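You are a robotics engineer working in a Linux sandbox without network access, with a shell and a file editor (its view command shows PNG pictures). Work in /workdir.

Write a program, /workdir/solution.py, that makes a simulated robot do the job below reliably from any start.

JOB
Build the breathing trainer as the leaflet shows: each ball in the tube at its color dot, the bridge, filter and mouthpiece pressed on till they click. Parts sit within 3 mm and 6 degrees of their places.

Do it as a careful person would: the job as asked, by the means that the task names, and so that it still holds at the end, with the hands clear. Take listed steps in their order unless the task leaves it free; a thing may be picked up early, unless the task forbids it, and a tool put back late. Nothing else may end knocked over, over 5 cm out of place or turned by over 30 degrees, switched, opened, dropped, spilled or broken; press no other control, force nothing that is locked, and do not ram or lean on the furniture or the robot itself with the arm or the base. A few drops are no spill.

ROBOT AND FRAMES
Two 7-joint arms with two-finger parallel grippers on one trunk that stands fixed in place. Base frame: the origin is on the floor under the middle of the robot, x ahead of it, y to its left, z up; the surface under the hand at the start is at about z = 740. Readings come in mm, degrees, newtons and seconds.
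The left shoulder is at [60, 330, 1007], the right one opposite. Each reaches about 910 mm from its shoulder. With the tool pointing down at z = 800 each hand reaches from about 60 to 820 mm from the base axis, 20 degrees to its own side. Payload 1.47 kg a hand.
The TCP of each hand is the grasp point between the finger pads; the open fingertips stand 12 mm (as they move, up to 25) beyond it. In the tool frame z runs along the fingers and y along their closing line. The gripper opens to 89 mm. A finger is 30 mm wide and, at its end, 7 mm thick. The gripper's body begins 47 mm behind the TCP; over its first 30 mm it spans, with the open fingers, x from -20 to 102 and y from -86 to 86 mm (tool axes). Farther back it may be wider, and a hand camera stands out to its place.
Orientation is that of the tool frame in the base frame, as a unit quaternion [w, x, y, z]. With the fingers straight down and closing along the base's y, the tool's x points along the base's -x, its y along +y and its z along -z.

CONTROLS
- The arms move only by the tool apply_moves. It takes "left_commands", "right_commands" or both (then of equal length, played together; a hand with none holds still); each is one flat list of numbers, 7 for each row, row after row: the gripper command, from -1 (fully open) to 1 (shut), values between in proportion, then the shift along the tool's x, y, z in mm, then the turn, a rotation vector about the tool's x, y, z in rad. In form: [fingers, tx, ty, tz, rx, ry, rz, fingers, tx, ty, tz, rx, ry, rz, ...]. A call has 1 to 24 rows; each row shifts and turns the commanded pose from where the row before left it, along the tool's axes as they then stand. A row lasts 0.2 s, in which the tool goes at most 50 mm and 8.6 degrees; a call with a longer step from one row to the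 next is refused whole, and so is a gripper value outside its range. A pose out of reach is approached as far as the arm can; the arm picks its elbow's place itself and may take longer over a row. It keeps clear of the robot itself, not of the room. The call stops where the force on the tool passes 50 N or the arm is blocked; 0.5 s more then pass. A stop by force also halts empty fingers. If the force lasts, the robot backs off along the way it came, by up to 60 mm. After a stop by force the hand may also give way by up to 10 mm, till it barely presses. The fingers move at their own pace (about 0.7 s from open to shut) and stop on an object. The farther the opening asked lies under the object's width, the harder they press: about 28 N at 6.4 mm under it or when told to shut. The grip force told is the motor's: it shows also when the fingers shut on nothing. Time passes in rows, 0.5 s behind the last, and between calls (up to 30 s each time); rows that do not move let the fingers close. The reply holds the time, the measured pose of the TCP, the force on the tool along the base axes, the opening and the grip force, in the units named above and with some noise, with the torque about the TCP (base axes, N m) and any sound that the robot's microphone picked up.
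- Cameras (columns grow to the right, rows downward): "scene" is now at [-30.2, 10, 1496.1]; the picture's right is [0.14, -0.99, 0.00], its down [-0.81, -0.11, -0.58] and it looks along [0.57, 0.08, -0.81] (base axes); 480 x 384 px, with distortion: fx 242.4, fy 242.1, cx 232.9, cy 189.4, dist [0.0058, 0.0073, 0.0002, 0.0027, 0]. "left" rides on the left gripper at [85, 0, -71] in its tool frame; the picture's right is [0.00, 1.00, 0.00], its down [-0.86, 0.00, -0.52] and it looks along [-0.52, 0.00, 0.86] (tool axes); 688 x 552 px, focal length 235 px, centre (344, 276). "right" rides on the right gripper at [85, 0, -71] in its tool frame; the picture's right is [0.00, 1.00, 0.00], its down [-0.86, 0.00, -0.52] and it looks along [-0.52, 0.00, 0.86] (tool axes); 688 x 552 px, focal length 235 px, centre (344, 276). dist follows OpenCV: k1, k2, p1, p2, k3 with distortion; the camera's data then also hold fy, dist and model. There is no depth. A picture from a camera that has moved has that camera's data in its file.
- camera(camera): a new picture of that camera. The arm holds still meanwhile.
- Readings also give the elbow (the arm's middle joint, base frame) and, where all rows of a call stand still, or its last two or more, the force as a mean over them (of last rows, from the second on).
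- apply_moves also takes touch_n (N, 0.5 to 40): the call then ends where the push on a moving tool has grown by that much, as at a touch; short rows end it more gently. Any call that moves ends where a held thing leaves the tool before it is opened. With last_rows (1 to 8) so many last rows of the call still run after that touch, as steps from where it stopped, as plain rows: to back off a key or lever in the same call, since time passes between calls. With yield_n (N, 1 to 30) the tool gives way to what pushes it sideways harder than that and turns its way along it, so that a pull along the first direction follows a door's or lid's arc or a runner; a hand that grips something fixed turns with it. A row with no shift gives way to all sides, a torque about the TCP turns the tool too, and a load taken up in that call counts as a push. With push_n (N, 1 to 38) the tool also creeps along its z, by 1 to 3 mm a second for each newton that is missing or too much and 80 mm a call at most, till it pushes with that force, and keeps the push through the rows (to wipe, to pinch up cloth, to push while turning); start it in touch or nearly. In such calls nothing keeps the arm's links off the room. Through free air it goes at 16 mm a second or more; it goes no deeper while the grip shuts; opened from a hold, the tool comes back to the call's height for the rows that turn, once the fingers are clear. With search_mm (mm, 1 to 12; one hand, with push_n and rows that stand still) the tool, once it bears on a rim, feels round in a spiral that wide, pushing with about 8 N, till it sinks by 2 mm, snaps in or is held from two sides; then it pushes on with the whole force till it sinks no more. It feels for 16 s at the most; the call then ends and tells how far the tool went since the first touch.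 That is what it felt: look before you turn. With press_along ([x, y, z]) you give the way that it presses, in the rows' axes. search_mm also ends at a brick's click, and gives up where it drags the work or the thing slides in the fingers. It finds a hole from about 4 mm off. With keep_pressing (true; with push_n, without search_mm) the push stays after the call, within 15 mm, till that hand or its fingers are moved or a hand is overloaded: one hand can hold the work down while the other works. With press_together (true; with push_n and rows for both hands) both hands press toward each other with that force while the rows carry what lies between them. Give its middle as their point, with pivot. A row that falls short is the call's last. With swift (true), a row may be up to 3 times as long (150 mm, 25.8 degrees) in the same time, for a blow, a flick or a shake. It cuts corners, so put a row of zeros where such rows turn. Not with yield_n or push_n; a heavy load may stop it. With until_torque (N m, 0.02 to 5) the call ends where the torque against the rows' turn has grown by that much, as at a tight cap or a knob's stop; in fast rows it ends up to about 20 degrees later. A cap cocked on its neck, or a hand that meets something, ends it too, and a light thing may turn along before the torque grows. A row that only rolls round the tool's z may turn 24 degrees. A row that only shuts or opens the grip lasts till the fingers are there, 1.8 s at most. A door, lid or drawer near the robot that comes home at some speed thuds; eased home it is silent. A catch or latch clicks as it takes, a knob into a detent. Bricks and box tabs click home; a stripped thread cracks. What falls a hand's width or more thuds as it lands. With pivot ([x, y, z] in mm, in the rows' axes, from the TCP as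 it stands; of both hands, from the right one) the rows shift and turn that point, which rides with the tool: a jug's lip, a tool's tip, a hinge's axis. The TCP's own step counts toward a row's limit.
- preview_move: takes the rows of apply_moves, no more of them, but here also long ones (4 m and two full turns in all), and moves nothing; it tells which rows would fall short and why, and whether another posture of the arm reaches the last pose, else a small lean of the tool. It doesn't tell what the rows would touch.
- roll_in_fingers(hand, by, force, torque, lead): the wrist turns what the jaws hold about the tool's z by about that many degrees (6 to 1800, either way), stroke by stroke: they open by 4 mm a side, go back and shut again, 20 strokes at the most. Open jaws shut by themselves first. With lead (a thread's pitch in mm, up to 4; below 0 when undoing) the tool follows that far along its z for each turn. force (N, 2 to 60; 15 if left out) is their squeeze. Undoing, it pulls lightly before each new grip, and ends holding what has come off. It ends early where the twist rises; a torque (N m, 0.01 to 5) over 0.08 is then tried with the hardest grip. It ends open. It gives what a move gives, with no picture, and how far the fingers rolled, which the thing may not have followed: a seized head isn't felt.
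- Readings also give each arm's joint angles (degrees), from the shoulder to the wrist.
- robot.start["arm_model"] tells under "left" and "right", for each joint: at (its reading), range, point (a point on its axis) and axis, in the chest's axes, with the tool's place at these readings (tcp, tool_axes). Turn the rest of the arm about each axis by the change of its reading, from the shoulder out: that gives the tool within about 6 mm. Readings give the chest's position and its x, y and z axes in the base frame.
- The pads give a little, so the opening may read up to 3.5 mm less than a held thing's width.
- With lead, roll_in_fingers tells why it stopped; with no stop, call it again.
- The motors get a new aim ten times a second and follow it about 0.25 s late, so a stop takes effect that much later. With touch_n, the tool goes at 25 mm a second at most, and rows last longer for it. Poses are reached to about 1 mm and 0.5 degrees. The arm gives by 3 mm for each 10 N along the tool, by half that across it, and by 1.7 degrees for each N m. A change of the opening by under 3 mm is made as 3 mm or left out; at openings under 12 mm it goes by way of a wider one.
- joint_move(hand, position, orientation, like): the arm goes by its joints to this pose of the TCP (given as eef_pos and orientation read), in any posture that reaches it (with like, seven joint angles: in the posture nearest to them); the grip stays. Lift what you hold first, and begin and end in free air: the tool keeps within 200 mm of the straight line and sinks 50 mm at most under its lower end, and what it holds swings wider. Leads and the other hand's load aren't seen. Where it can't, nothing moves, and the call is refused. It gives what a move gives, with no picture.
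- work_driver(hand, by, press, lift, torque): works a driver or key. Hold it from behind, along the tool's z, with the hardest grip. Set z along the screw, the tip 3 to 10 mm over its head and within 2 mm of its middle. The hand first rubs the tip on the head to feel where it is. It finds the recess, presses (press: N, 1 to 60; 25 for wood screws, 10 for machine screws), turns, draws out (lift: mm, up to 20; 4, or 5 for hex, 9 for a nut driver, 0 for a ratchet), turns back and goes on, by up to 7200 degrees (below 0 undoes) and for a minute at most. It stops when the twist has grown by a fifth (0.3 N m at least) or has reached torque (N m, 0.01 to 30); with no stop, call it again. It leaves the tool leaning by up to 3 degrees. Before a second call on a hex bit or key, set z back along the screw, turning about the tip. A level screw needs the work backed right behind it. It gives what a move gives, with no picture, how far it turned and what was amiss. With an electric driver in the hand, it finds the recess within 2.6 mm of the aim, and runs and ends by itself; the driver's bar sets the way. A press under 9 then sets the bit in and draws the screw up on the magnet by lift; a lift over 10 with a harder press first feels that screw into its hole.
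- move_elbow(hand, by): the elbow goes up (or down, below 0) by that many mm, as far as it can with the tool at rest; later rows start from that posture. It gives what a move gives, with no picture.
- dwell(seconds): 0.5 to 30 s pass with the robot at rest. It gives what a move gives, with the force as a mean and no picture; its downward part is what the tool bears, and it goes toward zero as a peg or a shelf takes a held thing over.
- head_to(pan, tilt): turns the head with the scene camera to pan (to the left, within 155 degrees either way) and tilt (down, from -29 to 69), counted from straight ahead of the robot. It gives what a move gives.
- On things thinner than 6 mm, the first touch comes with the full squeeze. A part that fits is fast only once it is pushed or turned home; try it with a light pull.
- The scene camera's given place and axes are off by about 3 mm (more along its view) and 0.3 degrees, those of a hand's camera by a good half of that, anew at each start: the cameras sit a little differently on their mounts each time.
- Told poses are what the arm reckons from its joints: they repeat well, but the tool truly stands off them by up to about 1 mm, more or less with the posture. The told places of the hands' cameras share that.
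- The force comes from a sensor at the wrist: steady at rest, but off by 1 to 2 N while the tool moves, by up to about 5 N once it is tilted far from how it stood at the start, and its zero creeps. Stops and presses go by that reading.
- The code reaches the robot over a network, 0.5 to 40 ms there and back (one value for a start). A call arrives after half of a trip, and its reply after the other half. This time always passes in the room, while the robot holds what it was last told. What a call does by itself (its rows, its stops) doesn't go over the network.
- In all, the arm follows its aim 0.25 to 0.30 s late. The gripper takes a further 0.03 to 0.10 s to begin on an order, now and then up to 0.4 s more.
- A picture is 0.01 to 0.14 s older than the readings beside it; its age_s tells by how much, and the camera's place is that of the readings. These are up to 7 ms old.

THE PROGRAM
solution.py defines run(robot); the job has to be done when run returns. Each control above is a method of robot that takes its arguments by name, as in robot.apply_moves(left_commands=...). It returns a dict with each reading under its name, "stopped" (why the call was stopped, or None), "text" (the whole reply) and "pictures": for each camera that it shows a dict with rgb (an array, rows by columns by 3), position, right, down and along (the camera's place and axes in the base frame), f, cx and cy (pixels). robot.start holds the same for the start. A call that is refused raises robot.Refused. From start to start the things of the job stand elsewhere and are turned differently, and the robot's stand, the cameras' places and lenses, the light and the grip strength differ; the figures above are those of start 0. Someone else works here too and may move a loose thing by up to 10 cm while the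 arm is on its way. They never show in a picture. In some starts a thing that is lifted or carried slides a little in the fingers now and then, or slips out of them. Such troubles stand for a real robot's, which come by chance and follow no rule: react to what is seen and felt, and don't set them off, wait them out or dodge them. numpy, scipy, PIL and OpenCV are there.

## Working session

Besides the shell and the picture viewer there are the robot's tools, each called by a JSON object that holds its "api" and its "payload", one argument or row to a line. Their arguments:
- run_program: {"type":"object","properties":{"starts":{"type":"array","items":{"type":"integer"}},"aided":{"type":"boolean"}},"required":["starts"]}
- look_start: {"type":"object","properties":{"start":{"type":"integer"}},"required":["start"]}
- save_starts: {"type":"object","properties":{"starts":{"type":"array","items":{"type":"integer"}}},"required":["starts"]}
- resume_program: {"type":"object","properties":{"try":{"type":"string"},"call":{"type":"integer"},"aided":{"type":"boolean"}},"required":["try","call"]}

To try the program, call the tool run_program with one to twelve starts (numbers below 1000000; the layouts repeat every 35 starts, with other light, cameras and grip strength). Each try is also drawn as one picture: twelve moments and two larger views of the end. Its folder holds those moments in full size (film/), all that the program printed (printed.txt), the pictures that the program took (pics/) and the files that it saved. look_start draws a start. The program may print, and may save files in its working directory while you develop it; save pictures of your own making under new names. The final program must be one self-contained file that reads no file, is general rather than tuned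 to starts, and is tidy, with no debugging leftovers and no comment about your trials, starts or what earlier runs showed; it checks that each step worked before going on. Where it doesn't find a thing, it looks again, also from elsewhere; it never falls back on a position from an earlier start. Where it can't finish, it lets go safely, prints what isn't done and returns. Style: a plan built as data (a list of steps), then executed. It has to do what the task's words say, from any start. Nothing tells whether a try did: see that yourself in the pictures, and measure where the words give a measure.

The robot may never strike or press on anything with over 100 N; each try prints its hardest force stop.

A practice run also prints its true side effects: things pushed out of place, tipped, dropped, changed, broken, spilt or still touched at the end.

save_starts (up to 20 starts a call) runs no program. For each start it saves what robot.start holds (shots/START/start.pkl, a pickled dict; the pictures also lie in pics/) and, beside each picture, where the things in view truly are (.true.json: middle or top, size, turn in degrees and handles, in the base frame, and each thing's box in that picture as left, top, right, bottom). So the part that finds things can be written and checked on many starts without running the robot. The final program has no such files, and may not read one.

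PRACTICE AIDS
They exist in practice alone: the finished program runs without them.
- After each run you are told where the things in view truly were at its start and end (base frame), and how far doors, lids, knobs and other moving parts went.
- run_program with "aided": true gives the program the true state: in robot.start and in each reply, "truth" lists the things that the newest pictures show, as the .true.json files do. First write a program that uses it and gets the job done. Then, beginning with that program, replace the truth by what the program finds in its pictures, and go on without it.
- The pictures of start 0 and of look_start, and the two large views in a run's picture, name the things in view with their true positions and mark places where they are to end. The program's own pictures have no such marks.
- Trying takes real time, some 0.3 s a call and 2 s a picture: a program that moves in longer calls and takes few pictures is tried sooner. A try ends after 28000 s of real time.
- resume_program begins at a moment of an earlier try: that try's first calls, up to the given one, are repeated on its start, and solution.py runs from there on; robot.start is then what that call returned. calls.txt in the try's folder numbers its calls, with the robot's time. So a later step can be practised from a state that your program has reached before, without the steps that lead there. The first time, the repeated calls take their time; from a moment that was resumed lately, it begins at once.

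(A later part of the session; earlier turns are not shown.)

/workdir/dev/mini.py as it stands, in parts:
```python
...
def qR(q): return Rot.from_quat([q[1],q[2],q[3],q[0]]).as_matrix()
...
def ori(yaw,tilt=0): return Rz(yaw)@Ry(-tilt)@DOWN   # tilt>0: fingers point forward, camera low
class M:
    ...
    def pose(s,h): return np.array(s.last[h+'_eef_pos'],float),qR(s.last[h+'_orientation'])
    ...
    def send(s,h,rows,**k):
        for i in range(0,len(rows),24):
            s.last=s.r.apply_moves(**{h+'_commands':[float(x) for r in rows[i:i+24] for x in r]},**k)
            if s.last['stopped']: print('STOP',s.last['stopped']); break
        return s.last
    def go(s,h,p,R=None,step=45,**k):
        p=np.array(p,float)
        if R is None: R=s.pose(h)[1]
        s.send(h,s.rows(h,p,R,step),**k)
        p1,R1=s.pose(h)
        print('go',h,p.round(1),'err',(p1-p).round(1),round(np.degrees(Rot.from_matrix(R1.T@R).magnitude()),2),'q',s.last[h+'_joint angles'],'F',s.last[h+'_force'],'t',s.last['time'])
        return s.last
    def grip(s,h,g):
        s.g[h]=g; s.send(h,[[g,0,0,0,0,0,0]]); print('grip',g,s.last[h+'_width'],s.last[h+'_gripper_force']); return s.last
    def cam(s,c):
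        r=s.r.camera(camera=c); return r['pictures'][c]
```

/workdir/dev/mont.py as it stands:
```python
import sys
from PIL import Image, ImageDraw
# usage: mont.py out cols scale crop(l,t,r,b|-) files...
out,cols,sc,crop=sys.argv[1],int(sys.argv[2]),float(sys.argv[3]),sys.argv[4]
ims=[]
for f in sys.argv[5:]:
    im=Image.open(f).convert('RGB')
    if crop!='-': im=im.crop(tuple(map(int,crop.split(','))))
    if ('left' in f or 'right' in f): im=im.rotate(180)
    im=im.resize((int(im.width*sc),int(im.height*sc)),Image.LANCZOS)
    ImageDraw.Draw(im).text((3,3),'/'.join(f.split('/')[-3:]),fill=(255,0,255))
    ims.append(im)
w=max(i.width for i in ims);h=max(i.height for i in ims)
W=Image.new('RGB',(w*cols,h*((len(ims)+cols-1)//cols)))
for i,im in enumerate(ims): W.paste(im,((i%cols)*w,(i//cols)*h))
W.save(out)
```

View /tmp/a.png

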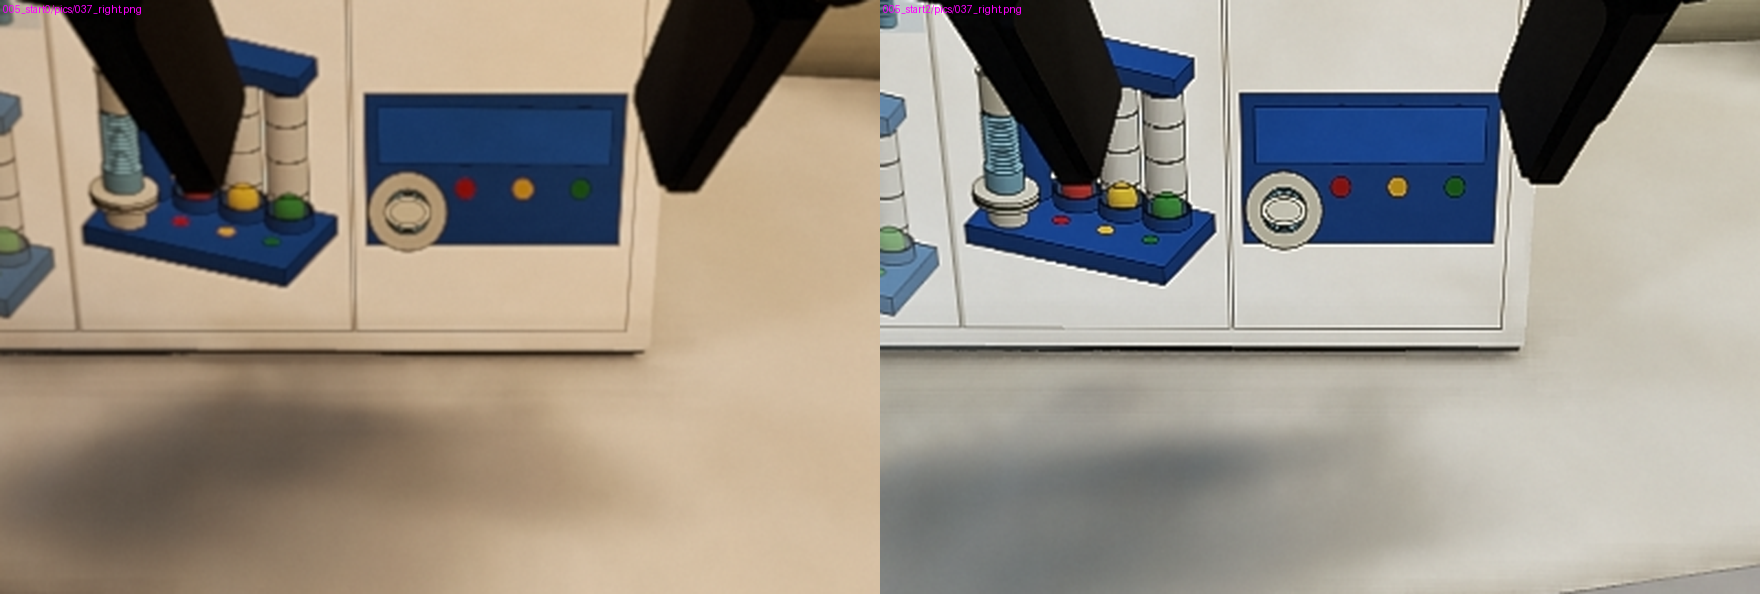

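```bash
cd /workdir
cat > /tmp/t.py <<'E'
import pickle,sys,numpy as np,cv2
from scipy.optimize import least_squares
from scipy.spatial.transform import Rotation as Rot
sys.path.insert(0,'dev')
from mini import qR
np.set_printoptions(suppress=True,precision=2,linewidth=200)
for s in range(3):
    b,log=pickle.load(open(f'runs/005_start{s}/log.pkl','rb'))
    obs=[];mounts={'left':[],'right':[]}
    for vi,(h,r,p) in enumerate(log):
        Rc=np.array([p['right'],p['down'],p['along']]); pc=p['position']
        Rt=qR(r[h+'_orientation']); pt=np.array(r[h+'_eef_pos'])
        mounts[h].append(np.r_[Rt.T@(pc-pt),(Rc@Rt).ravel()])
        im=p['rgb'].astype(float)
        for k,(fn,dy) in enumerate([(lambda r,g,b:r-np.maximum(g,b),14),(lambda r,g,b:np.minimum(r,g)-b,-20),(lambda r,g,b:g-np.maximum(r,b),-54)]):
            P=np.array([b[0]-10,b[1]+dy,764.5]); q=Rc@(P-pc)
            if q[2]<30: continue
            uv=q[:2]/q[2]*235+[344,276]
            sc=fn(im[...,0],im[...,1],im[...,2])
            n,l,st,ce=cv2.connectedComponentsWithStats((sc>5).astype(np.uint8))
            d=np.linalg.norm(ce-uv,axis=1); ex=np.pi*6.2**2*235**2/q[2]**3*(pc[2]-764.5)
            d[(st[:,4]<0.75*ex)|(st[:,4]>1.4*ex)]=1e9; i=d.argmin()
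            if d[i]<12: obs.append((vi,h=='left',k,ce[i],Rc,pc))
    for h in mounts: print(h,np.mean(mounts[h],0)[:3],np.std(mounts[h],0)[:3],np.round(np.mean(mounts[h],0)[3:],4).tolist())
    def res(x,full=False):
        out=[]
        for vi,h,k,uv,Rc,pc in obs:
            m=x[5+6*h:11+6*h]
            P=np.array([x[0]-np.sin(x[3])*(1-k)*x[4],x[1]+np.cos(x[3])*(1-k)*x[4],x[2]])
            q=Rot.from_rotvec(m[3:]).apply(Rc@(P-pc)-m[:3])
            out+=list((q[:2]/q[2]*235+[344,276]-uv)*q[2]/235/0.3)
        if full: return np.array(out)*0.3
        return np.r_[out,x[5:8]/1.5,x[8:11]/0.003,x[11:14]/1.5,x[14:17]/0.003]
    x=least_squares(res,np.r_[b[0]-10,b[1]-20,764.5,0,34,np.zeros(12)]).x
    print(s,'yellow-base',x[:2]-b[:2],'z',x[2].round(2),'yaw',np.degrees(x[3]).round(2),'pitch',x[4].round(2),'R',x[5:8],np.degrees(x[8:11]),'L',x[11:14],np.degrees(x[14:17]))
    r=res(x,True).reshape(-1,2); print(' rms mm',r.std(),len(obs))
    vs=np.array([o[0] for o in obs]); print(' ',' '.join(f'{v}:{r[vs==v].mean(0).round(1)}' for v in np.unique(vs)))
E
python3 /tmp/t.py
```

```text
left [ 85.02   0.35 -71.54] [0.99 0.7  0.13] [-0.0004, 1.0, 0.0004, -0.8558, -0.0002, -0.5173, -0.5173, -0.0005, 0.8558]
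right [ 85.05  -0.35 -70.84] [0.76 0.71 0.21] [-0.0008, 1.0, 0.0, -0.856, -0.0007, -0.517, -0.517, -0.0004, 0.856]
0 yellow-base [-10.49 -17.4 ] z 767.74 yaw -0.16 pitch 33.95 R [ 2.06  3.55 -0.96] [-0.03 -0.2   0.14] L [-0.96 -0.19  2.03] [-0.03 -0.09 -0.35]
 rms mm 0.5178801262941004 84
  0:[ 0.6 -0.1] 1:[0.4 0.5] 2:[0.3 0.3] 3:[ 0.3 -0.3] 4:[ 0.2 -0.7] 5:[-0.3 -0.6] 6:[ 0.1 -0.4] 7:[-0.7 -0.2] 8:[-0.7  0.5] 9:[-0.3  0.3] 10:[0.2 0.9] 11:[-0.7  0.7] 12:[-0.2 -0.7] 13:[ 0.9 -0.1] 15:[-0.6  0.6] 16:[-0.6  0.4] 17:[-0.4  0.3] 18:[-0.1  0.1] 19:[-0.6 -0.5] 20:[ 0.1 -0.4] 21:[ 0.  -0.4] 22:[ 0.4 -0.4] 23:[ 1.  -0.2] 24:[ 0.4 -0. ] 25:[0.4 0.8] 26:[0.8 0. ] 27:[-0.2 -0.9] 28:[-0.6  0.5]
left [ 85.12  -0.77 -71.43] [0.41 0.66 0.1 ] [0.0004, 1.0, -0.0008, -0.8561, -0.0001, -0.5168, -0.5168, 0.001, 0.8561]
right [ 84.85   0.24 -70.78] [0.71 0.49 0.23] [0.0008, 1.0, -0.0001, -0.856, 0.0006, -0.517, -0.517, 0.0005, 0.856]
1 yellow-base [ -9.39 -17.52] z 767.16 yaw -0.12 pitch 33.97 R [1.11 2.04 0.52] [ 0.3  -0.14 -0.09] L [1.91 1.94 1.09] [-0.08  0.21  0.02]
 rms mm 0.43728423318265675 84
  0:[-0.  -0.7] 1:[0.5 0. ] 2:[-0.1 -0.1] 3:[ 0.7 -0. ] 4:[-0.4 -0.2] 5:[-0.3  0.6] 6:[-0.5 -0.3] 7:[0.  0.3] 8:[-0.2  0.2] 9:[0.3 0.3] 10:[ 0.4 -0.6] 11:[0.3 0.5] 12:[-0.6  0.5] 13:[-0.2 -0.5] 15:[0.5 0.7] 16:[ 0.8 -0. ] 17:[-0.3 -0.2] 18:[ 0.4 -0.2] 19:[0.3 0.3] 20:[-0.3  0.4] 21:[-0.3  0.2] 22:[-0.2  0.3] 23:[-0.2  0.3] 24:[-0.1 -0.1] 25:[ 0.3 -0.7] 26:[ 0. -1.] 27:[-1.  -0.5] 28:[0.  0.6]
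left [ 85.47   0.2  -71.37] [0.72 0.72 0.17] [-0.0014, 1.0, 0.0004, -0.8556, -0.001, -0.5176, -0.5176, -0.001, 0.8556]
right [ 84.78  -0.07 -70.82] [0.48 0.68 0.2 ] [-0.0018, 1.0, -0.0002, -0.8559, -0.0016, -0.5171, -0.5171, -0.0008, 0.8559]
2 yellow-base [-10.24 -17.25] z 764.97 yaw -0.09 pitch 34.02 R [ 0.11 -0.54 -1.26] [-0.03 -0.1   0.07] L [0.49 0.28 1.03] [ 0.18  0.09 -0.46]
 rms mm 0.5381695015570924 84
  0:[ 0.5 -0.6] 1:[ 0.7 -0.1] 2:[0.4 0.2] 3:[ 0.1 -1. ] 4:[-0.4 -0.4] 5:[-0.8  0.1] 6:[-0.6 -0.7] 7:[-0.7  0.7] 8:[0.2 0.6] 9:[0.1 0.6] 10:[0.7 0.4] 11:[0.1 0.9] 12:[-0.5 -0. ] 13:[ 0.3 -0.7] 15:[-0.1  0.7] 16:[-0.   0.7] 17:[-0.   0.1] 18:[0.  0.5] 19:[-0.5  0.2] 20:[-0.3 -0.3] 21:[-0.5 -0. ] 22:[ 0.  -0.8] 23:[ 0.5 -0.8] 24:[ 0.1 -0.5] 25:[0.7 0.1] 26:[ 0.4 -0.7] 27:[-0.6 -0.4] 28:[0.2 1.1]
```

```bash
cd /workdir
sed -i "s/^        print('go'.*/        if np.abs(p1-p).max()>3: print('go',h,p.round(1),'err',(p1-p).round(1),s.last[h+'_joint angles'])/; s/print('STOP',s.last\['stopped'\]); break/break/" dev/mini.py
cat dev/mini.py > solution.py; cat >> solution.py <<'E'
def W(w): return 1-2*w/88.7
def run(robot):
    m=M(robot)
    R='right';L='left'
    def rep(tag,h):
        r=m.last
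        ex=[l for l in r['text'].split('\n') if not l.startswith(('left','right','chest','head','time'))]
        print(tag,r['time'],r[h+'_eef_pos'],r[h+'_force'],r[h+'_width'],[e[:200] for e in ex])
    def fine(h,p,Ro):
        m.go(h,p,Ro); m.last=robot.dwell(seconds=0.5); rep(' a',h); m.go(h,p,Ro); m.last=robot.dwell(seconds=0.5); rep(' b',h)
    def down(h,d,n=3):
        Rt=m.pose(h)[1]; v=Rt.T@[0,0,-d/12]
        m.send(h,[[m.g[h],*v,0,0,0]]*12,touch_n=n)
    m.go(R,[350,-330,1050],ori(0))
    O=ori(90)
    for i,(t,y) in enumerate([((430,83),-13),((534,66),-47),((470,190),-81)]):
        m.go(L,[*t,960],O); m.grip(L,W(50)); m.cam(L)
        fine(L,[*t,852],O); m.grip(L,1); m.cam(L)
        m.go(L,[*t,1000],O); m.go(L,[478,y,1000],O)
        offs=[(3,0),(2,0),(1,0),(-1,0),(-2,0),(-3,0),(0,1),(0,2),(0,-1),(0,-2),(0,0)] if i==0 else [(0,0)]
        for dx,dy in offs:
            m.go(L,[478+dx,y+dy,883],O); m.last=robot.dwell(seconds=0.5); m.go(L,[478+dx,y+dy,883],O)
            if dx==0 and dy==0: m.cam(L)
            down(L,24); rep(f'ins {dx} {dy}',L)
        m.grip(L,W(50)); m.go(L,[478,y,960],O); m.cam(L)
    for h,b,y,yaw in [(L,(326,166,760),-47,90),(R,(337,-203,760),-13,-90),(R,(291,-112,751),-81,-90)]:
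        if h==R: m.go(L,[400,300,1000],ori(45))
        O=ori(yaw); m.go(h,[b[0],b[1],960],O); m.grip(h,W(45))
        m.go(h,[b[0],b[1],b[2]+19],O); m.grip(h,1); m.cam(h)
        m.go(h,[b[0],b[1],920],O); m.go(h,[478,y,920],O);  m.go(h,[478,y,898],O); m.cam(h)
        m.grip(h,W(40)); rep('ball',h); m.go(h,[478,y,950],O); m.cam(h)
    h=R; O=ori(-100)
    m.go(h,[351,36,950],O); m.grip(h,W(55)); m.go(h,[351,36,780],O); m.grip(h,1); m.go(h,[351,36,920],O)
    O=ori(-90); m.go(h,[478,-30,920],O); fine(h,[478,-30,905],O); m.cam(h); down(h,24); rep('bridge touch',h); m.cam(h)
    for f in (10,20,30,38):
        m.send(h,[[1,0,0,0,0,0,0]]*6,push_n=f); rep(f'push {f}',h)
    m.grip(h,W(55)); m.go(h,[478,-30,960],O); m.cam(h)
    O=ori(0,22); d=O[:,2]
    p=np.array([410,-160,771])-d*12
    m.go(h,[410,-160,960],O); m.grip(h,W(70)); m.go(h,p,O); m.grip(h,1); m.cam(h); m.go(h,p+[0,0,60],O)
    q=np.array([434,21,771+16])-d*12
    m.go(h,q+[0,0,44],O); fine(h,q+[0,0,18],O); m.cam(h); down(h,24); rep('filter touch',h); print(q); m.cam(h)
    for f in (10,20,30,38):
        m.send(h,[[1,0,0,0,0,0,0]]*6,push_n=f,press_along=list(O.T@[0,0,-1])); rep(f'push {f}',h)
    m.grip(h,W(70)); m.go(h,q+[-60,0,60],O); m.cam(h)
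    m.go(h,[380,-100,960],ori(0)); m.cam(h)
E
```

```text
(no output)
```

{"api": "run_program", "payload": {
  "starts": [2]
}}

```text
start 2: the program ran to its end; ended at 195 s after 179 calls; force stops 0; side effects: none; picture: runs/006_start2/film.png
truly, at the start (base frame, mm): air tube middle [534.0, 66.0, 801.0], turned -135.0 degrees; float ball middle [337.0, -203.0, 760.0], turned 123.0 degrees; air tube middle [470.0, 190.0, 801.0], turned -90.0 degrees; float ball middle [326.0, 166.0, 760.0], turned -104.0 degrees; air tube middle [430.0, 83.0, 801.0], turned 88.0 degrees; float ball middle [291.0, -112.0, 751.0], turned 63.0 degrees; top bridge middle [351.0, 36.0, 759.0], turned -100.0 degrees; air filter middle [410.0, -160.0, 768.0], turned -166.0 degrees; hose mouthpiece middle [533.0, -205.0, 762.0], turned 110.0 degrees; trainer base middle [458.0, -30.0, 809.0], turned -90.0 degrees; trainer kit board middle [440.0, -30.0, 750.0], turned -90.0 degrees; breathing trainer leaflet middle [778.0, 75.0, 873.0], turned -97.0 degrees
truly, at the end (base frame, mm): air tube middle [479.0, -46.0, 817.0], turned -136.0 degrees; float ball middle [478.0, -11.0, 776.0], turned 123.0 degrees; air tube middle [479.0, -80.0, 817.0], turned -90.0 degrees; float ball middle [478.0, -46.0, 776.0], turned -110.0 degrees; air tube middle [479.0, -11.0, 817.0], turned 87.0 degrees; float ball middle [478.0, -80.0, 776.0], turned 62.0 degrees; top bridge middle [478.0, -28.0, 873.0], turned -90.0 degrees; air filter middle [434.0, 23.0, 785.0], turned -170.0 degrees; hose mouthpiece middle [665.0, -147.0, 752.0], turned -141.0 degrees; trainer base middle [458.0, -28.0, 809.0], turned -90.0 degrees; trainer kit board middle [440.0, -30.0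, 750.0], turned -90.0 degrees; day cup middle [510.0, -424.0, 755.0], turned -90.0 degrees; day cup middle [580.0, -403.0, 755.0], turned -90.0 degrees; breathing trainer leaflet middle [778.0, 76.0, 873.0], turned -97.0 degrees
[470.1, 190.0, 850.9] [0.1, 0.1, -0.1] 50.4 []
grip 1 28.1 27.9
ins 0 0 100.3 [477.9, -81.0, 876.6] [-0.1, 0.6, 0.0] 28.1 ["stopped in row 5 (left hand): the force on the tool changed by as much as was asked; the commanded pose now lies on the row's line, as far along as the tool got"]
grip -0.12739571589627952 49.9 0.0
grip -0.01465614430665152 44.7 0.1
grip 1 21.6 28.3
grip 0.09808342728297637 39.5 0.0
ball 115.3 [477.9, -47.8, 896.9] [-0.2, 0.1, -0.7] 39.5 ['heard: thud']
grip -0.01465614430665152 44.7 0.1
grip 1 21.6 27.4
grip 0.09808342728297637 39.5 0.0
ball 130.9 [478.2, -13.4, 898.7] [0.0, 0.1, -0.2] 39.5 ['heard: thud']
grip -0.01465614430665152 44.7 0.1
grip 1 21.6 28.0
go right [ 291. -112.  920.] err [-1.8 -0.4 -3.9] [36.6, -27.0, 6.6, 151.0, 3.7, 56.1, -49.9]
grip 0.09808342728297637 40.0 0.1
ball 143.5 [478.0, -81.1, 897.6] [-0.2, 0.1, -0.1] 40.0 ['heard: thud']
grip -0.2401352874859075 55.1 0.0
grip 1 32.0 27.6
 a 153.8 [477.9, -29.9, 904.6] [0.0, 0.1, -0.4] 32.0 []
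 b 155.5 [477.9, -30.0, 904.5] [-0.2, 0.1, -0.4] 32.0 []
bridge touch 157.5 [477.7, -29.5, 894.5] [-0.8, -0.3, 0.0] 32.0 ["stopped in row 7 (right hand): the force on the tool changed by as much as was asked; the commanded pose now lies on the row's line, as far along as the tool got"]
push 10 159.3 [478.2, -29.4, 894.4] [-3.5, -1.3, 9.5] 32.0 []
push 20 161.1 [478.8, -29.4, 894.2] [-5.9, -4.0, 19.1] 32.0 []
push 30 162.8 [480.3, -29.4, 893.1] [-7.3, -6.9, 29.3] 32.0 ['heard: snap']
push 38 164.6 [481.8, -28.3, 890.0] [-8.0, -7.9, 35.3] 32.5 []
grip -0.2401352874859075 54.9 0.1
go right [478. -30. 960.] err [ -3.8  -0.9 -24.2] [32.4, 10.1, 3.6, 109.7, -0.8, 61.2, -53.5]
grip -0.5783540022547913 69.7 0.1
grip 1 45.5 27.9
 a 179.5 [428.5, 20.7, 816.2] [0.0, -0.1, 0.5] 45.2 []
 b 182.1 [429.7, 22.0, 816.1] [-0.1, 0.1, 0.5] 45.2 []
filter touch 183.6 [429.1, 22.0, 810.5] [-0.1, 0.0, 0.4] 45.2 ["stopped in row 5 (right hand): the force on the tool changed by as much as was asked; the commanded pose now lies on the row's line, as far along as the tool got"]
[429.50472088  21.         798.12620625]
push 10 185.3 [429.8, 22.6, 800.3] [-3.5, -3.4, 11.0] 45.2 []
push 20 187.1 [430.2, 22.4, 799.5] [-6.2, -6.7, 18.9] 45.2 ['heard: snap']
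push 30 188.8 [430.3, 22.7, 799.3] [-8.0, -10.7, 29.9] 45.2 []
push 38 190.6 [432.2, 23.0, 792.6] [-8.2, -11.1, 34.0] 45.2 []
grip -0.5783540022547913 69.9 0.0
go right [369.5  21.  858.1] err [ -0.8  -1.3 -17. ] [34.1, 5.2, 18.3, 137.8, -39.9, 29.5, -94.2]
```

```bash
cd /workdir; grep -v '^grip' runs/006_start2/printed.txt | cut -c1-85 | head -22; P=runs/006_start2/pics; ls $P/*.png | wc -l; python3 dev/mont.py /tmp/a.png 4 1.1 130,130,560,460 $(ls $P/*_left.png | sed -n '2,5p;12,16p') $(ls $P/*_right.png | tail -n 7)
```

```text
 a 7.9 [430.0, 83.7, 852.4] [-0.2, 0.3, -0.1] 49.9 []
 b 9.6 [429.8, 82.5, 851.7] [-0.3, 0.2, 0.3] 49.9 []
ins 3 0 19.5 [480.8, -13.3, 878.5] [-0.1, 0.2, 0.7] 28.1 ["stopped in row 5 (left han
ins 2 0 23.6 [479.7, -13.1, 877.1] [0.2, 0.4, -0.1] 28.1 ["stopped in row 5 (left han
ins 1 0 28.7 [478.6, -13.1, 867.5] [0.0, 0.3, 0.6] 28.1 ["stopped in row 10 (left han
ins -1 0 33.9 [477.0, -13.6, 867.5] [-0.2, 0.5, 0.6] 28.1 ["stopped in row 10 (left h
ins -2 0 38.9 [476.1, -12.2, 867.4] [-0.1, 0.4, 0.0] 28.1 ["stopped in row 10 (left h
ins -3 0 43.9 [475.3, -13.2, 867.5] [0.1, 0.0, 0.3] 28.1 ["stopped in row 10 (left ha
ins 0 1 47.8 [477.6, -12.1, 877.5] [-0.5, 0.3, -0.2] 28.1 ["stopped in row 4 (left ha
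ins 0 2 51.8 [477.9, -11.0, 878.3] [0.2, 0.4, 0.5] 28.1 ["stopped in row 5 (left hand
ins 0 -1 55.8 [477.6, -13.6, 877.9] [-0.3, 0.0, -0.1] 28.1 ["stopped in row 5 (left h
ins 0 -2 59.8 [477.9, -15.0, 878.4] [-0.2, -0.1, 0.4] 28.1 ["stopped in row 5 (left h
ins 0 0 63.8 [477.1, -13.0, 877.1] [-0.3, 0.4, -0.1] 28.1 ["stopped in row 5 (left ha
 a 70.5 [533.5, 66.1, 851.9] [0.0, 0.1, -0.3] 49.9 []
 b 72.3 [534.6, 65.9, 852.1] [-0.2, 0.2, -0.5] 49.9 []
ins 0 0 81.2 [477.8, -46.4, 877.2] [-0.1, 0.4, -0.1] 27.3 ["stopped in row 5 (left ha
 a 87.8 [469.7, 191.1, 851.8] [-0.2, 0.3, 0.2] 50.4 []
 b 90.3 [470.1, 190.0, 850.9] [0.1, 0.1, -0.1] 50.4 []
ins 0 0 100.3 [477.9, -81.0, 876.6] [-0.1, 0.6, 0.0] 28.1 ["stopped in row 5 (left ha
ball 115.3 [477.9, -47.8, 896.9] [-0.2, 0.1, -0.7] 39.5 ['heard: thud']
ball 130.9 [478.2, -13.4, 898.7] [0.0, 0.1, -0.2] 39.5 ['heard: thud']
go right [ 291. -112.  920.] err [-1.8 -0.4 -3.9] [36.6, -27.0, 6.6, 151.0, 3.7, 56.1
32
```

View /tmp/a.png

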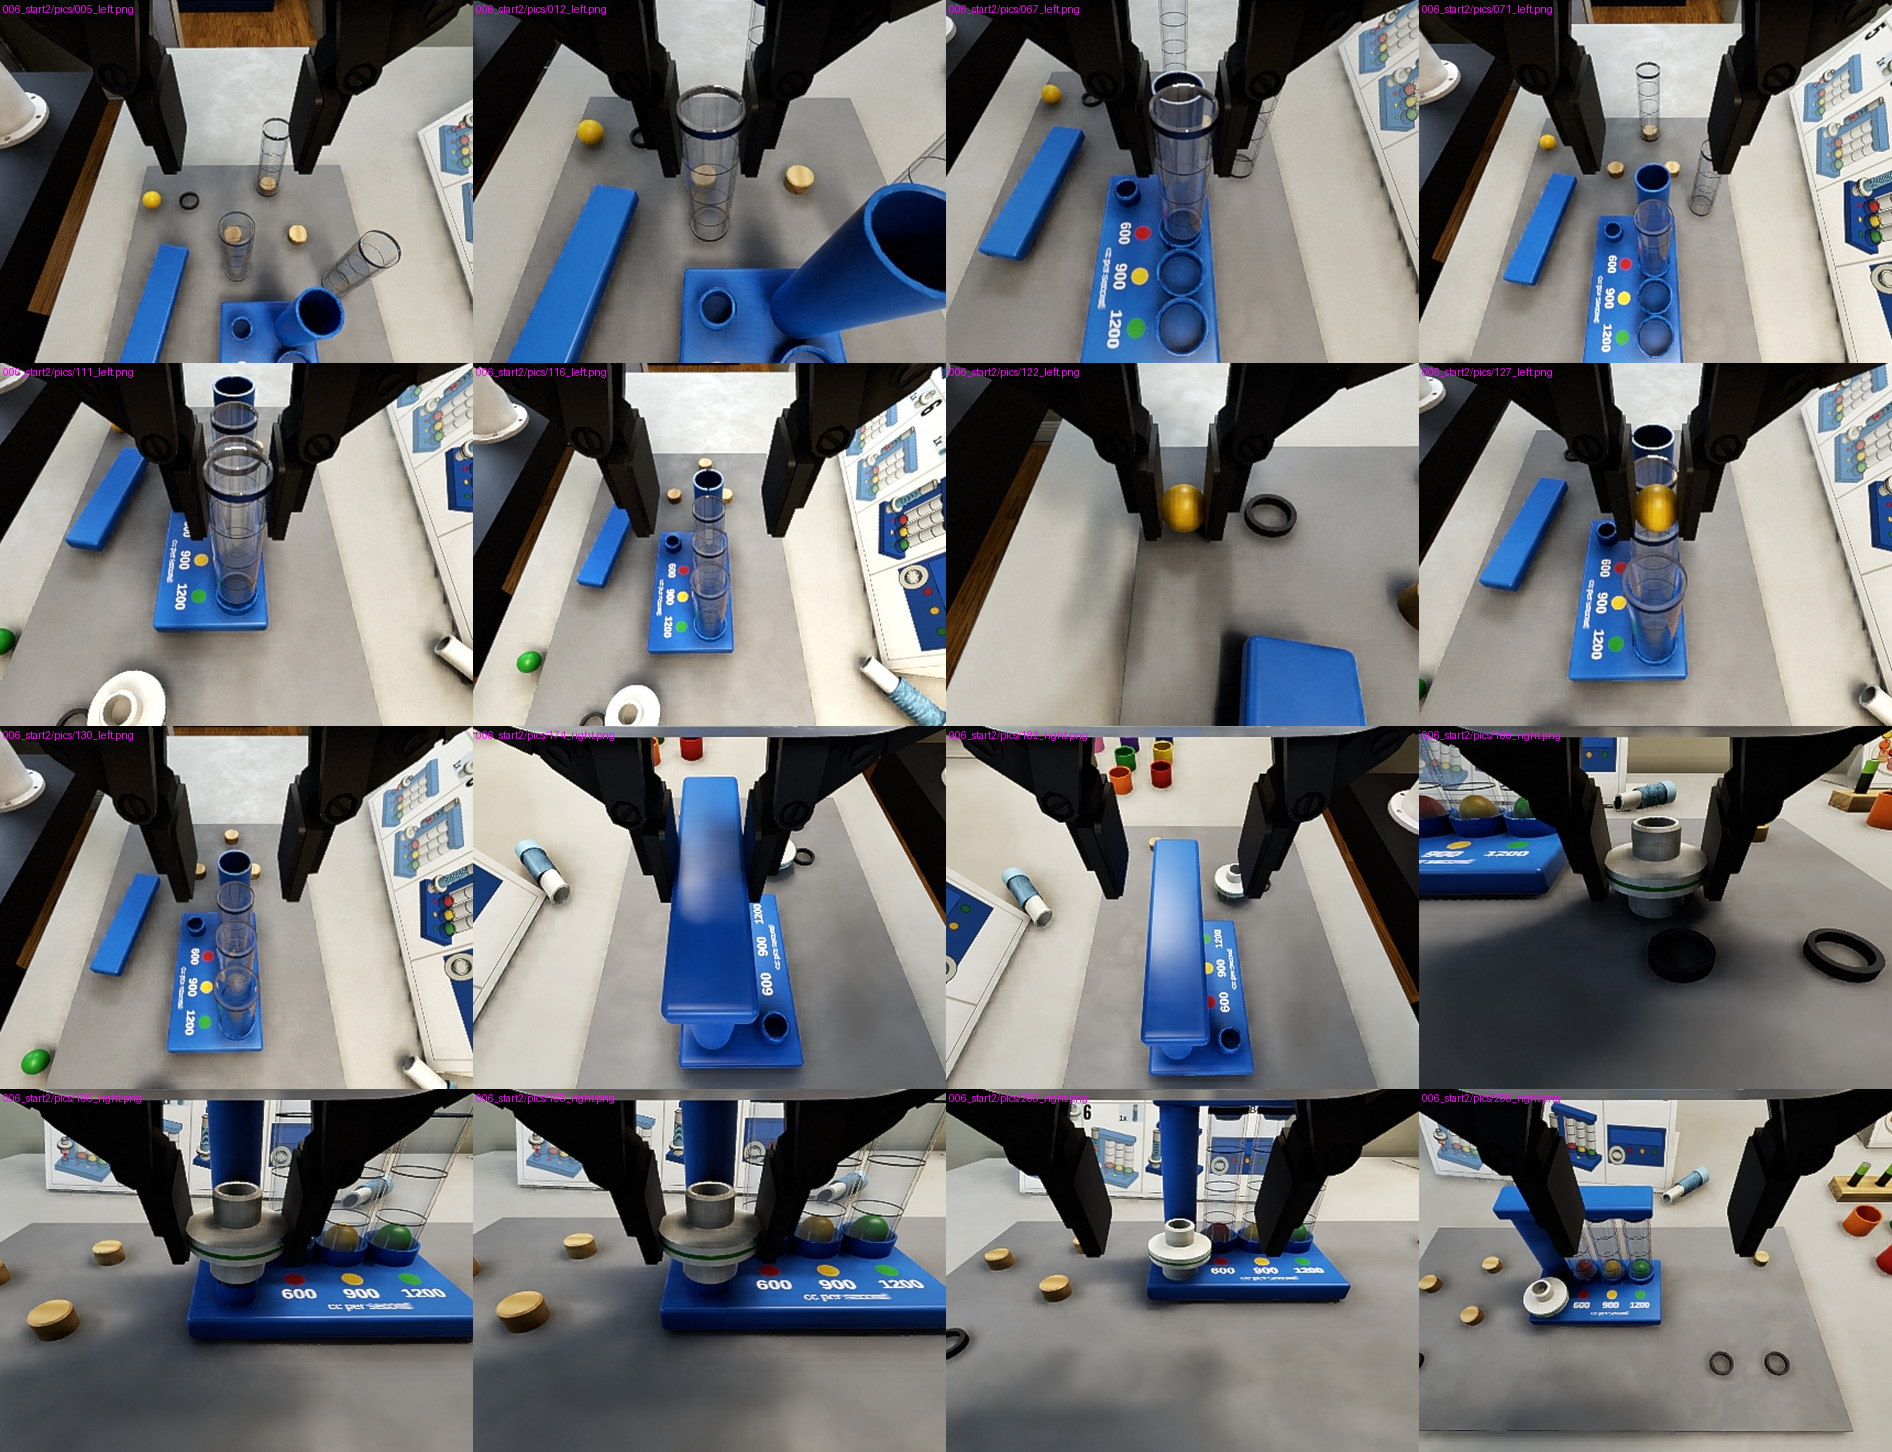

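```bash
cd /workdir
cat dev/mini.py > solution.py; cat >> solution.py <<'E'
def W(w): return 1-2*w/88.7
def run(robot):
    m=M(robot); L='left'
    m.go('right',[350,-330,1050],ori(0))
    m.go(L,[458,0,950],ori(90))
    def show(tag):
        r=m.last; print(tag,r['time'],r[L+'_eef_pos'],r[L+'_orientation'],r[L+'_force'])
    for k in range(2):
        m.send(L,[[-1,0,40*(1-2*k),0,0,0,0]]*2); show('move')
        for i in range(3):
            p=m.cam(L); print('  cam',p['position'],p['along'],p['age_s'])
        for i in range(4):
            m.last=robot.dwell(seconds=0.5); show(' dwell')
        p=m.cam(L); print('  cam',p['position'],p['along'],p['age_s'])
    for d in [0.3]*5+[-0.3]*5:
        m.send(L,[[-1,d,0,0,0,0,0]]); show(f'step {d}')
    for d in [0,0,0]:
        m.send(L,[[-1,0,0,d,0,0,0]]); show(f'z {d}')
    for d in [10,10,-10,-10]:
        m.send(L,[[-1,0,0,d,0,0,0]]+[[-1,0,0,0,0,0,0]]*2); show(f'z {d}')
    r=robot.preview_move(left_commands=[-1,0,0,0,0,0,1.0, -1,0,0,0,0,0,1.0,-1,0,0,0,0,0,1.0]); print(r)
    r=robot.preview_move(left_commands=[-1,0,100,0,0,0,0]); print(r)
E
```

```text
(no output)
```

{"api": "run_program", "payload": {
  "starts": [2]
}}

```text
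start 2: the program ran to its end; ended at 29 s after 39 calls; force stops 0; side effects: none; picture: runs/007_start2/film.png
truly, at the start (base frame, mm): air tube middle [534.0, 66.0, 801.0], turned -135.0 degrees; float ball middle [337.0, -203.0, 760.0], turned 123.0 degrees; air tube middle [470.0, 190.0, 801.0], turned -90.0 degrees; float ball middle [326.0, 166.0, 760.0], turned -104.0 degrees; air tube middle [430.0, 83.0, 801.0], turned 88.0 degrees; float ball middle [291.0, -112.0, 751.0], turned 63.0 degrees; top bridge middle [351.0, 36.0, 759.0], turned -100.0 degrees; air filter middle [410.0, -160.0, 768.0], turned -166.0 degrees; hose mouthpiece middle [533.0, -205.0, 762.0], turned 110.0 degrees; trainer base middle [458.0, -30.0, 809.0], turned -90.0 degrees; trainer kit board middle [440.0, -30.0, 750.0], turned -90.0 degrees; breathing trainer leaflet middle [778.0, 75.0, 873.0], turned -97.0 degrees
truly, at the end (base frame, mm): air tube middle [534.0, 66.0, 801.0], turned -135.0 degrees; float ball middle [337.0, -203.0, 760.0], turned 123.0 degrees; air tube middle [470.0, 190.0, 801.0], turned -90.0 degrees; float ball middle [326.0, 166.0, 760.0], turned -104.0 degrees; air tube middle [430.0, 83.0, 801.0], turned 88.0 degrees; float ball middle [291.0, -112.0, 751.0], turned 63.0 degrees; top bridge middle [351.0, 36.0, 759.0], turned -100.0 degrees; air filter middle [410.0, -160.0, 768.0], turned -166.0 degrees; hose mouthpiece middle [533.0, -205.0, 762.0], turned 110.0 degrees; trainer base middle [458.0, -30.0, 809.0], turned -90.0 degrees; trainer kit board middle [440.0, -30.0, 750.0], turned -90.0 degrees; breathing trainer leaflet middle [778.0, 75.0, 873.0], turned -97.0 degrees; day cup middle [510.0, -424.0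, 755.0], turned -90.0 degrees; day cup middle [510.0, -497.0, 755.0], turned -90.0 degrees; day cup middle [580.0, -403.0, 755.0], turned -90.0 degrees; day cup middle [580.0, -475.0, 755.0], turned -90.0 degrees
, -0.706, 0.708, 0.001] [-0.3, 0.2, 0.0]
 dwell 8.7 [378.3, -0.4, 949.5] [0.001, -0.706, 0.708, 0.001] [-0.2, 0.2, 0.0]
 dwell 9.7 [378.3, -0.4, 949.5] [0.001, -0.706, 0.708, 0.001] [-0.3, 0.3, 0.1]
  cam [ 377.1  -86.3 1020.7] [ 0.0017  0.5206 -0.8538] 0.022
move 10.7 [458.7, -0.6, 949.8] [0.0, -0.707, 0.708, 0.002] [-0.5, -0.2, 0.0]
  cam [ 457.9  -86.6 1020.6] [ 2.000e-04  5.210e-01 -8.536e-01] 0.026
  cam [ 457.9  -86.6 1020.6] [ 3.000e-04  5.210e-01 -8.536e-01] 0.036
  cam [ 457.9  -86.5 1020.5] [ 5.000e-04  5.210e-01 -8.536e-01] 0.023
 dwell 11.8 [457.7, -0.6, 949.8] [0.001, -0.707, 0.708, 0.001] [-0.5, 0.2, -0.2]
 dwell 12.8 [457.7, -0.6, 949.8] [0.001, -0.707, 0.708, 0.001] [-0.4, 0.2, -0.2]
 dwell 13.8 [457.7, -0.6, 949.8] [0.001, -0.707, 0.708, 0.001] [-0.4, 0.1, -0.2]
 dwell 14.8 [457.7, -0.6, 949.8] [0.001, -0.707, 0.708, 0.001] [-0.3, 0.1, -0.3]
  cam [ 456.7  -86.6 1020.7] [ 0.0021  0.5207 -0.8537] 0.029
step 0.3 15.6 [457.7, -0.6, 949.8] [0.001, -0.707, 0.708, 0.001] [-0.4, 0.1, -0.3]
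step 0.3 16.3 [457.7, -0.6, 949.8] [0.001, -0.707, 0.708, 0.001] [-0.4, 0.1, -0.3]
step 0.3 17.1 [457.7, -0.6, 949.8] [0.001, -0.707, 0.708, 0.001] [-0.4, 0.1, -0.2]
step 0.3 17.8 [457.7, -1.6, 949.7] [0.001, -0.707, 0.708, 0.001] [0.1, 0.1, -0.1]
step 0.3 18.6 [457.8, -1.5, 949.7] [0.001, -0.707, 0.708, 0.001] [0.0, 0.1, -0.1]
step -0.3 19.3 [457.7, -1.5, 949.8] [0.001, -0.707, 0.708, 0.001] [0.1, 0.1, 0.0]
step -0.3 20.1 [457.7, -1.5, 949.7] [0.001, -0.707, 0.708, 0.001] [0.0, 0.0, -0.1]
step -0.3 20.8 [457.9, -0.6, 949.9] [0.001, -0.707, 0.708, 0.001] [0.1, 0.0, -0.2]
step -0.3 21.6 [457.8, -0.7, 949.9] [0.001, -0.707, 0.708, 0.001] [0.1, -0.2, -0.2]
step -0.3 22.3 [457.8, -0.7, 949.8] [0.001, -0.707, 0.708, 0.001] [0.2, -0.1, -0.3]
z 0 23.0 [457.8, -0.7, 949.9] [0.001, -0.707, 0.708, 0.001] [0.2, 0.0, -0.2]
z 0 23.8 [457.8, -0.7, 949.9] [0.001, -0.707, 0.708, 0.001] [0.1, -0.1, -0.1]
z 0 24.5 [457.8, -0.7, 949.8] [0.001, -0.707, 0.708, 0.001] [0.1, 0.0, -0.1]
z 10 25.7 [457.5, -0.4, 939.8] [0.001, -0.707, 0.708, 0.001] [-0.6, 0.2, -0.1]
z 10 26.8 [457.8, -0.2, 929.8] [0.001, -0.707, 0.708, 0.001] [-0.4, 0.3, 0.0]
z -10 28.0 [457.7, -0.3, 940.2] [0.001, -0.707, 0.708, 0.001] [-0.3, 0.6, 0.1]
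z -10 29.1 [457.9, -0.1, 950.0] [0.001, -0.707, 0.708, 0.001] [-0.2, 0.4, 0.0]
{'stopped': None, 'text': 'every row is in reach', 'every row is in reach': '', 'pictures': {}}
{'stopped': None, 'text': 'every row is in reach', 'every row is in reach': '', 'pictures': {}}
```

```bash
cd /workdir; head -22 $(ls -d runs/* | tail -1)/printed.txt
```

```text
move 5.6 [378.0, -0.6, 949.6] [0.001, -0.706, 0.708, 0.001] [-0.2, 0.2, 0.1]
  cam [ 376.8  -86.4 1020.7] [ 0.0028  0.5203 -0.8539] 0.028
  cam [ 376.8  -86.4 1020.7] [ 0.0027  0.5204 -0.8539] 0.038
  cam [ 376.8  -86.4 1020.6] [ 0.0024  0.5205 -0.8538] 0.025
 dwell 6.7 [378.2, -0.4, 949.5] [0.001, -0.706, 0.708, 0.001] [-0.4, 0.2, 0.1]
 dwell 7.7 [378.2, -0.4, 949.5] [0.001, -0.706, 0.708, 0.001] [-0.3, 0.2, 0.0]
 dwell 8.7 [378.3, -0.4, 949.5] [0.001, -0.706, 0.708, 0.001] [-0.2, 0.2, 0.0]
 dwell 9.7 [378.3, -0.4, 949.5] [0.001, -0.706, 0.708, 0.001] [-0.3, 0.3, 0.1]
  cam [ 377.1  -86.3 1020.7] [ 0.0017  0.5206 -0.8538] 0.022
move 10.7 [458.7, -0.6, 949.8] [0.0, -0.707, 0.708, 0.002] [-0.5, -0.2, 0.0]
  cam [ 457.9  -86.6 1020.6] [ 2.000e-04  5.210e-01 -8.536e-01] 0.026
  cam [ 457.9  -86.6 1020.6] [ 3.000e-04  5.210e-01 -8.536e-01] 0.036
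  cam [ 457.9  -86.5 1020.5] [ 5.000e-04  5.210e-01 -8.536e-01] 0.023
 dwell 11.8 [457.7, -0.6, 949.8] [0.001, -0.707, 0.708, 0.001] [-0.5, 0.2, -0.2]
 dwell 12.8 [457.7, -0.6, 949.8] [0.001, -0.707, 0.708, 0.001] [-0.4, 0.2, -0.2]
 dwell 13.8 [457.7, -0.6, 949.8] [0.001, -0.707, 0.708, 0.001] [-0.4, 0.1, -0.2]
 dwell 14.8 [457.7, -0.6, 949.8] [0.001, -0.707, 0.708, 0.001] [-0.3, 0.1, -0.3]
  cam [ 456.7  -86.6 1020.7] [ 0.0021  0.5207 -0.8537] 0.029
step 0.3 15.6 [457.7, -0.6, 949.8] [0.001, -0.707, 0.708, 0.001] [-0.4, 0.1, -0.3]
step 0.3 16.3 [457.7, -0.6, 949.8] [0.001, -0.707, 0.708, 0.001] [-0.4, 0.1, -0.3]
step 0.3 17.1 [457.7, -0.6, 949.8] [0.001, -0.707, 0.708, 0.001] [-0.4, 0.1, -0.2]
step 0.3 17.8 [457.7, -1.6, 949.7] [0.001, -0.707, 0.708, 0.001] [0.1, 0.1, -0.1]
```

```bash
cd /workdir
cat > /tmp/t.py <<'E'
import pickle,sys,numpy as np,cv2
from scipy.spatial.transform import Rotation as Rot
sys.path.insert(0,'dev')
from mini import qR
np.set_printoptions(suppress=True,precision=1,linewidth=200)
C0=np.array([[0,1,0],[-0.856,0,-0.517],[-0.517,0,0.856]])
for s in (0,2):
    b,log=pickle.load(open(f'runs/005_start{s}/log.pkl','rb'))
    for hh in ('right','left'):
      o=[]
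      for vi,(h,r,p) in enumerate(log):
        if h!=hh: continue
        Rc=np.array([p['right'],p['down'],p['along']]); pc=p['position']
        Rt=qR(r[h+'_orientation']); pt=np.array(r[h+'_eef_pos'])
        o.append(np.r_[pc-pt-Rt@[85,0,-71],np.degrees(Rot.from_matrix(Rc.T@C0@Rt.T).as_rotvec())*10,np.degrees(np.arctan2(-Rt[1,0],-Rt[0,0]))])
      print(s,hh); print(np.array(o).T)
for s in range(8):
    d=pickle.load(open(f'shots/{s}/start.pkl','rb'))
    print(s,[d['pictures'][h]['position']-d[h+'_eef_pos']-qR(d[h+'_orientation'])@[85,0,-71] for h in('left','right')])
E
python3 /tmp/t.py
```

```text
0 right
[[  -0.6   -1.1   -0.7   -0.4   -0.7   -0.5   -0.9   -0.6   -0.4   -0.8   -0.6   -0.6   -0.8   -0.9   -0.6]
 [  -0.8   -0.9   -0.9   -0.8   -0.9   -0.8   -0.6   -0.8   -0.6   -0.8   -1.2   -1.    -0.8   -1.    -0.9]
 [  -0.5   -0.    -0.2    0.1   -0.4   -0.2   -0.2   -0.1   -0.1    0.2   -0.3   -0.3   -0.6   -0.1   -0.2]
 [   1.1    0.    -0.2   -0.1   -0.4    0.2    0.5    0.    -0.7    0.7    0.5    0.9    0.3    0.8   -0.4]
 [  -0.8    0.     0.3   -0.6   -0.4   -0.1   -0.2   -0.4    0.1   -0.8   -0.3   -0.4    0.2   -0.    -0.7]
 [  -0.8   -0.2   -0.8   -0.7    0.3   -0.7   -0.4   -0.5   -1.1   -0.2   -0.3   -0.3    0.5   -1.3   -0.8]
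 [  -0.    -0.1   -0.     0.   -44.9  -90.1  -89.9 -135.1 -179.9  180.    89.9  180.   -89.8    0.1    7.1]]
0 left
[[  -1.1   -1.3   -1.1   -1.    -1.3   -1.1   -1.2   -1.1   -1.2   -0.9   -1.    -1.4   -0.9   -1. ]
 [   0.5    0.4    0.6    0.3    0.7    0.4    0.6    0.5    0.8    0.2    0.9    0.4    0.9    0.4]
 [   0.3    0.5    0.4    0.6    0.5    0.7    0.6    0.7    0.7    0.7    0.6    0.3    0.5    0.5]
 [   0.5   -0.4   -0.1    0.7   -0.    -0.1    0.8   -0.3    0.6    0.9    0.1    0.4    0.5    0.4]
 [  -0.7   -0.4   -0.3   -1.1   -0.6   -1.    -0.7   -0.6    0.     0.     0.1   -0.3    0.2    0. ]
 [  -0.2    0.1   -0.1   -0.3   -0.5    1.2   -0.2   -0.3    0.3   -1.3   -0.9   -0.9    0.2   -0.4]
 [  -0.    -0.    -0.    -0.    44.9   90.1   90.   135.1  179.8 -179.5  -90.2  179.7   90.     0.2]]
2 right
[[   0.2    0.1    0.5    0.6    0.4    0.4    0.5    0.4    0.2    0.3    0.4    0.4    0.4    0.4    0.2]
 [  -0.8   -1.    -0.9   -0.9   -0.7   -0.6   -0.9   -0.6   -0.8   -0.7   -0.9   -0.8   -0.7   -0.7   -0.6]
 [  -0.4   -0.5   -0.4    0.    -0.1    0.3   -0.2   -0.2   -0.    -0.2   -0.2   -0.    -0.3    0.    -0.3]
 [   0.5    0.5    0.6    0.1    0.7    0.7    0.4    0.     0.9   -0.3    0.4    0.7    0.8    0.5    0.5]
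 [  -1.2   -0.7   -0.4   -1.     0.1   -0.2    0.1   -0.6   -0.5    0.3   -1.2   -0.6   -0.7    0.2   -1.4]
 [  -1.3   -1.1   -1.3   -0.4   -1.3   -1.8   -1.3    0.2   -1.2   -1.1   -0.6   -1.    -1.5   -0.5   -0.7]
 [   0.1   -0.3    0.1   -0.   -45.   -89.8  -89.8 -135.4 -179.9 -179.9   89.7 -179.7  -90.2   -0.1   -6.9]]
2 left
[[  -0.8   -0.8   -1.1   -1.3   -1.1   -0.8   -1.3   -1.    -0.7   -0.4   -1.    -0.7   -1.    -1.2]
 [  -0.4   -0.5   -0.3   -0.4   -0.7   -0.8   -0.9   -1.    -0.5   -0.3   -0.4   -0.5   -0.7   -0.6]
 [   0.4    0.2    0.3    0.7    0.4    0.3    0.3    0.5    0.3    0.1    0.2    0.6    0.6    0.3]
 [  -0.2   -0.    -0.2   -0.4   -0.1    0.8    0.3    0.1   -0.2   -0.    -0.9   -0.     0.4   -0.2]
 [  -0.4   -0.7   -0.3   -0.2   -1.1   -0.5   -0.9   -0.3   -0.3    0.4   -0.4    0.2   -0.1   -1. ]
 [  -0.8   -0.6   -0.6   -0.1   -0.8   -0.1   -1.5   -1.7   -1.5   -0.4   -0.7   -0.8   -0.8   -0.8]
 [   0.1   -0.    -0.    -0.    44.9   89.7   90.3  135.  -179.9  179.9  -90.   179.9   90.    -0. ]]
0 [array([-1.3,  0.6,  0.4]), array([-0.3, -0.6, -0.1])]
1 [array([-0.1, -1.4,  0.4]), array([ 0.8,  0. , -0.4])]
2 [array([-0.7, -0.3,  0.2]), array([ 0.4, -0.8, -0.3])]
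3 [array([ 0.6, -1. ,  0.7]), array([ 0.8,  0.8, -0.2])]
4 [array([0.8, 1.1, 0.6]), array([-0.9,  1.1, -0.1])]
5 [array([-0.3,  1. ,  0.4]), array([-0.7, -0.4, -0.1])]
6 [array([-0.8,  1.1,  0.1]), array([-1. ,  0.2, -0.2])]
7 [array([ 0.6, -0.9,  0.4]), array([ 0.7,  0.5, -0.3])]
```

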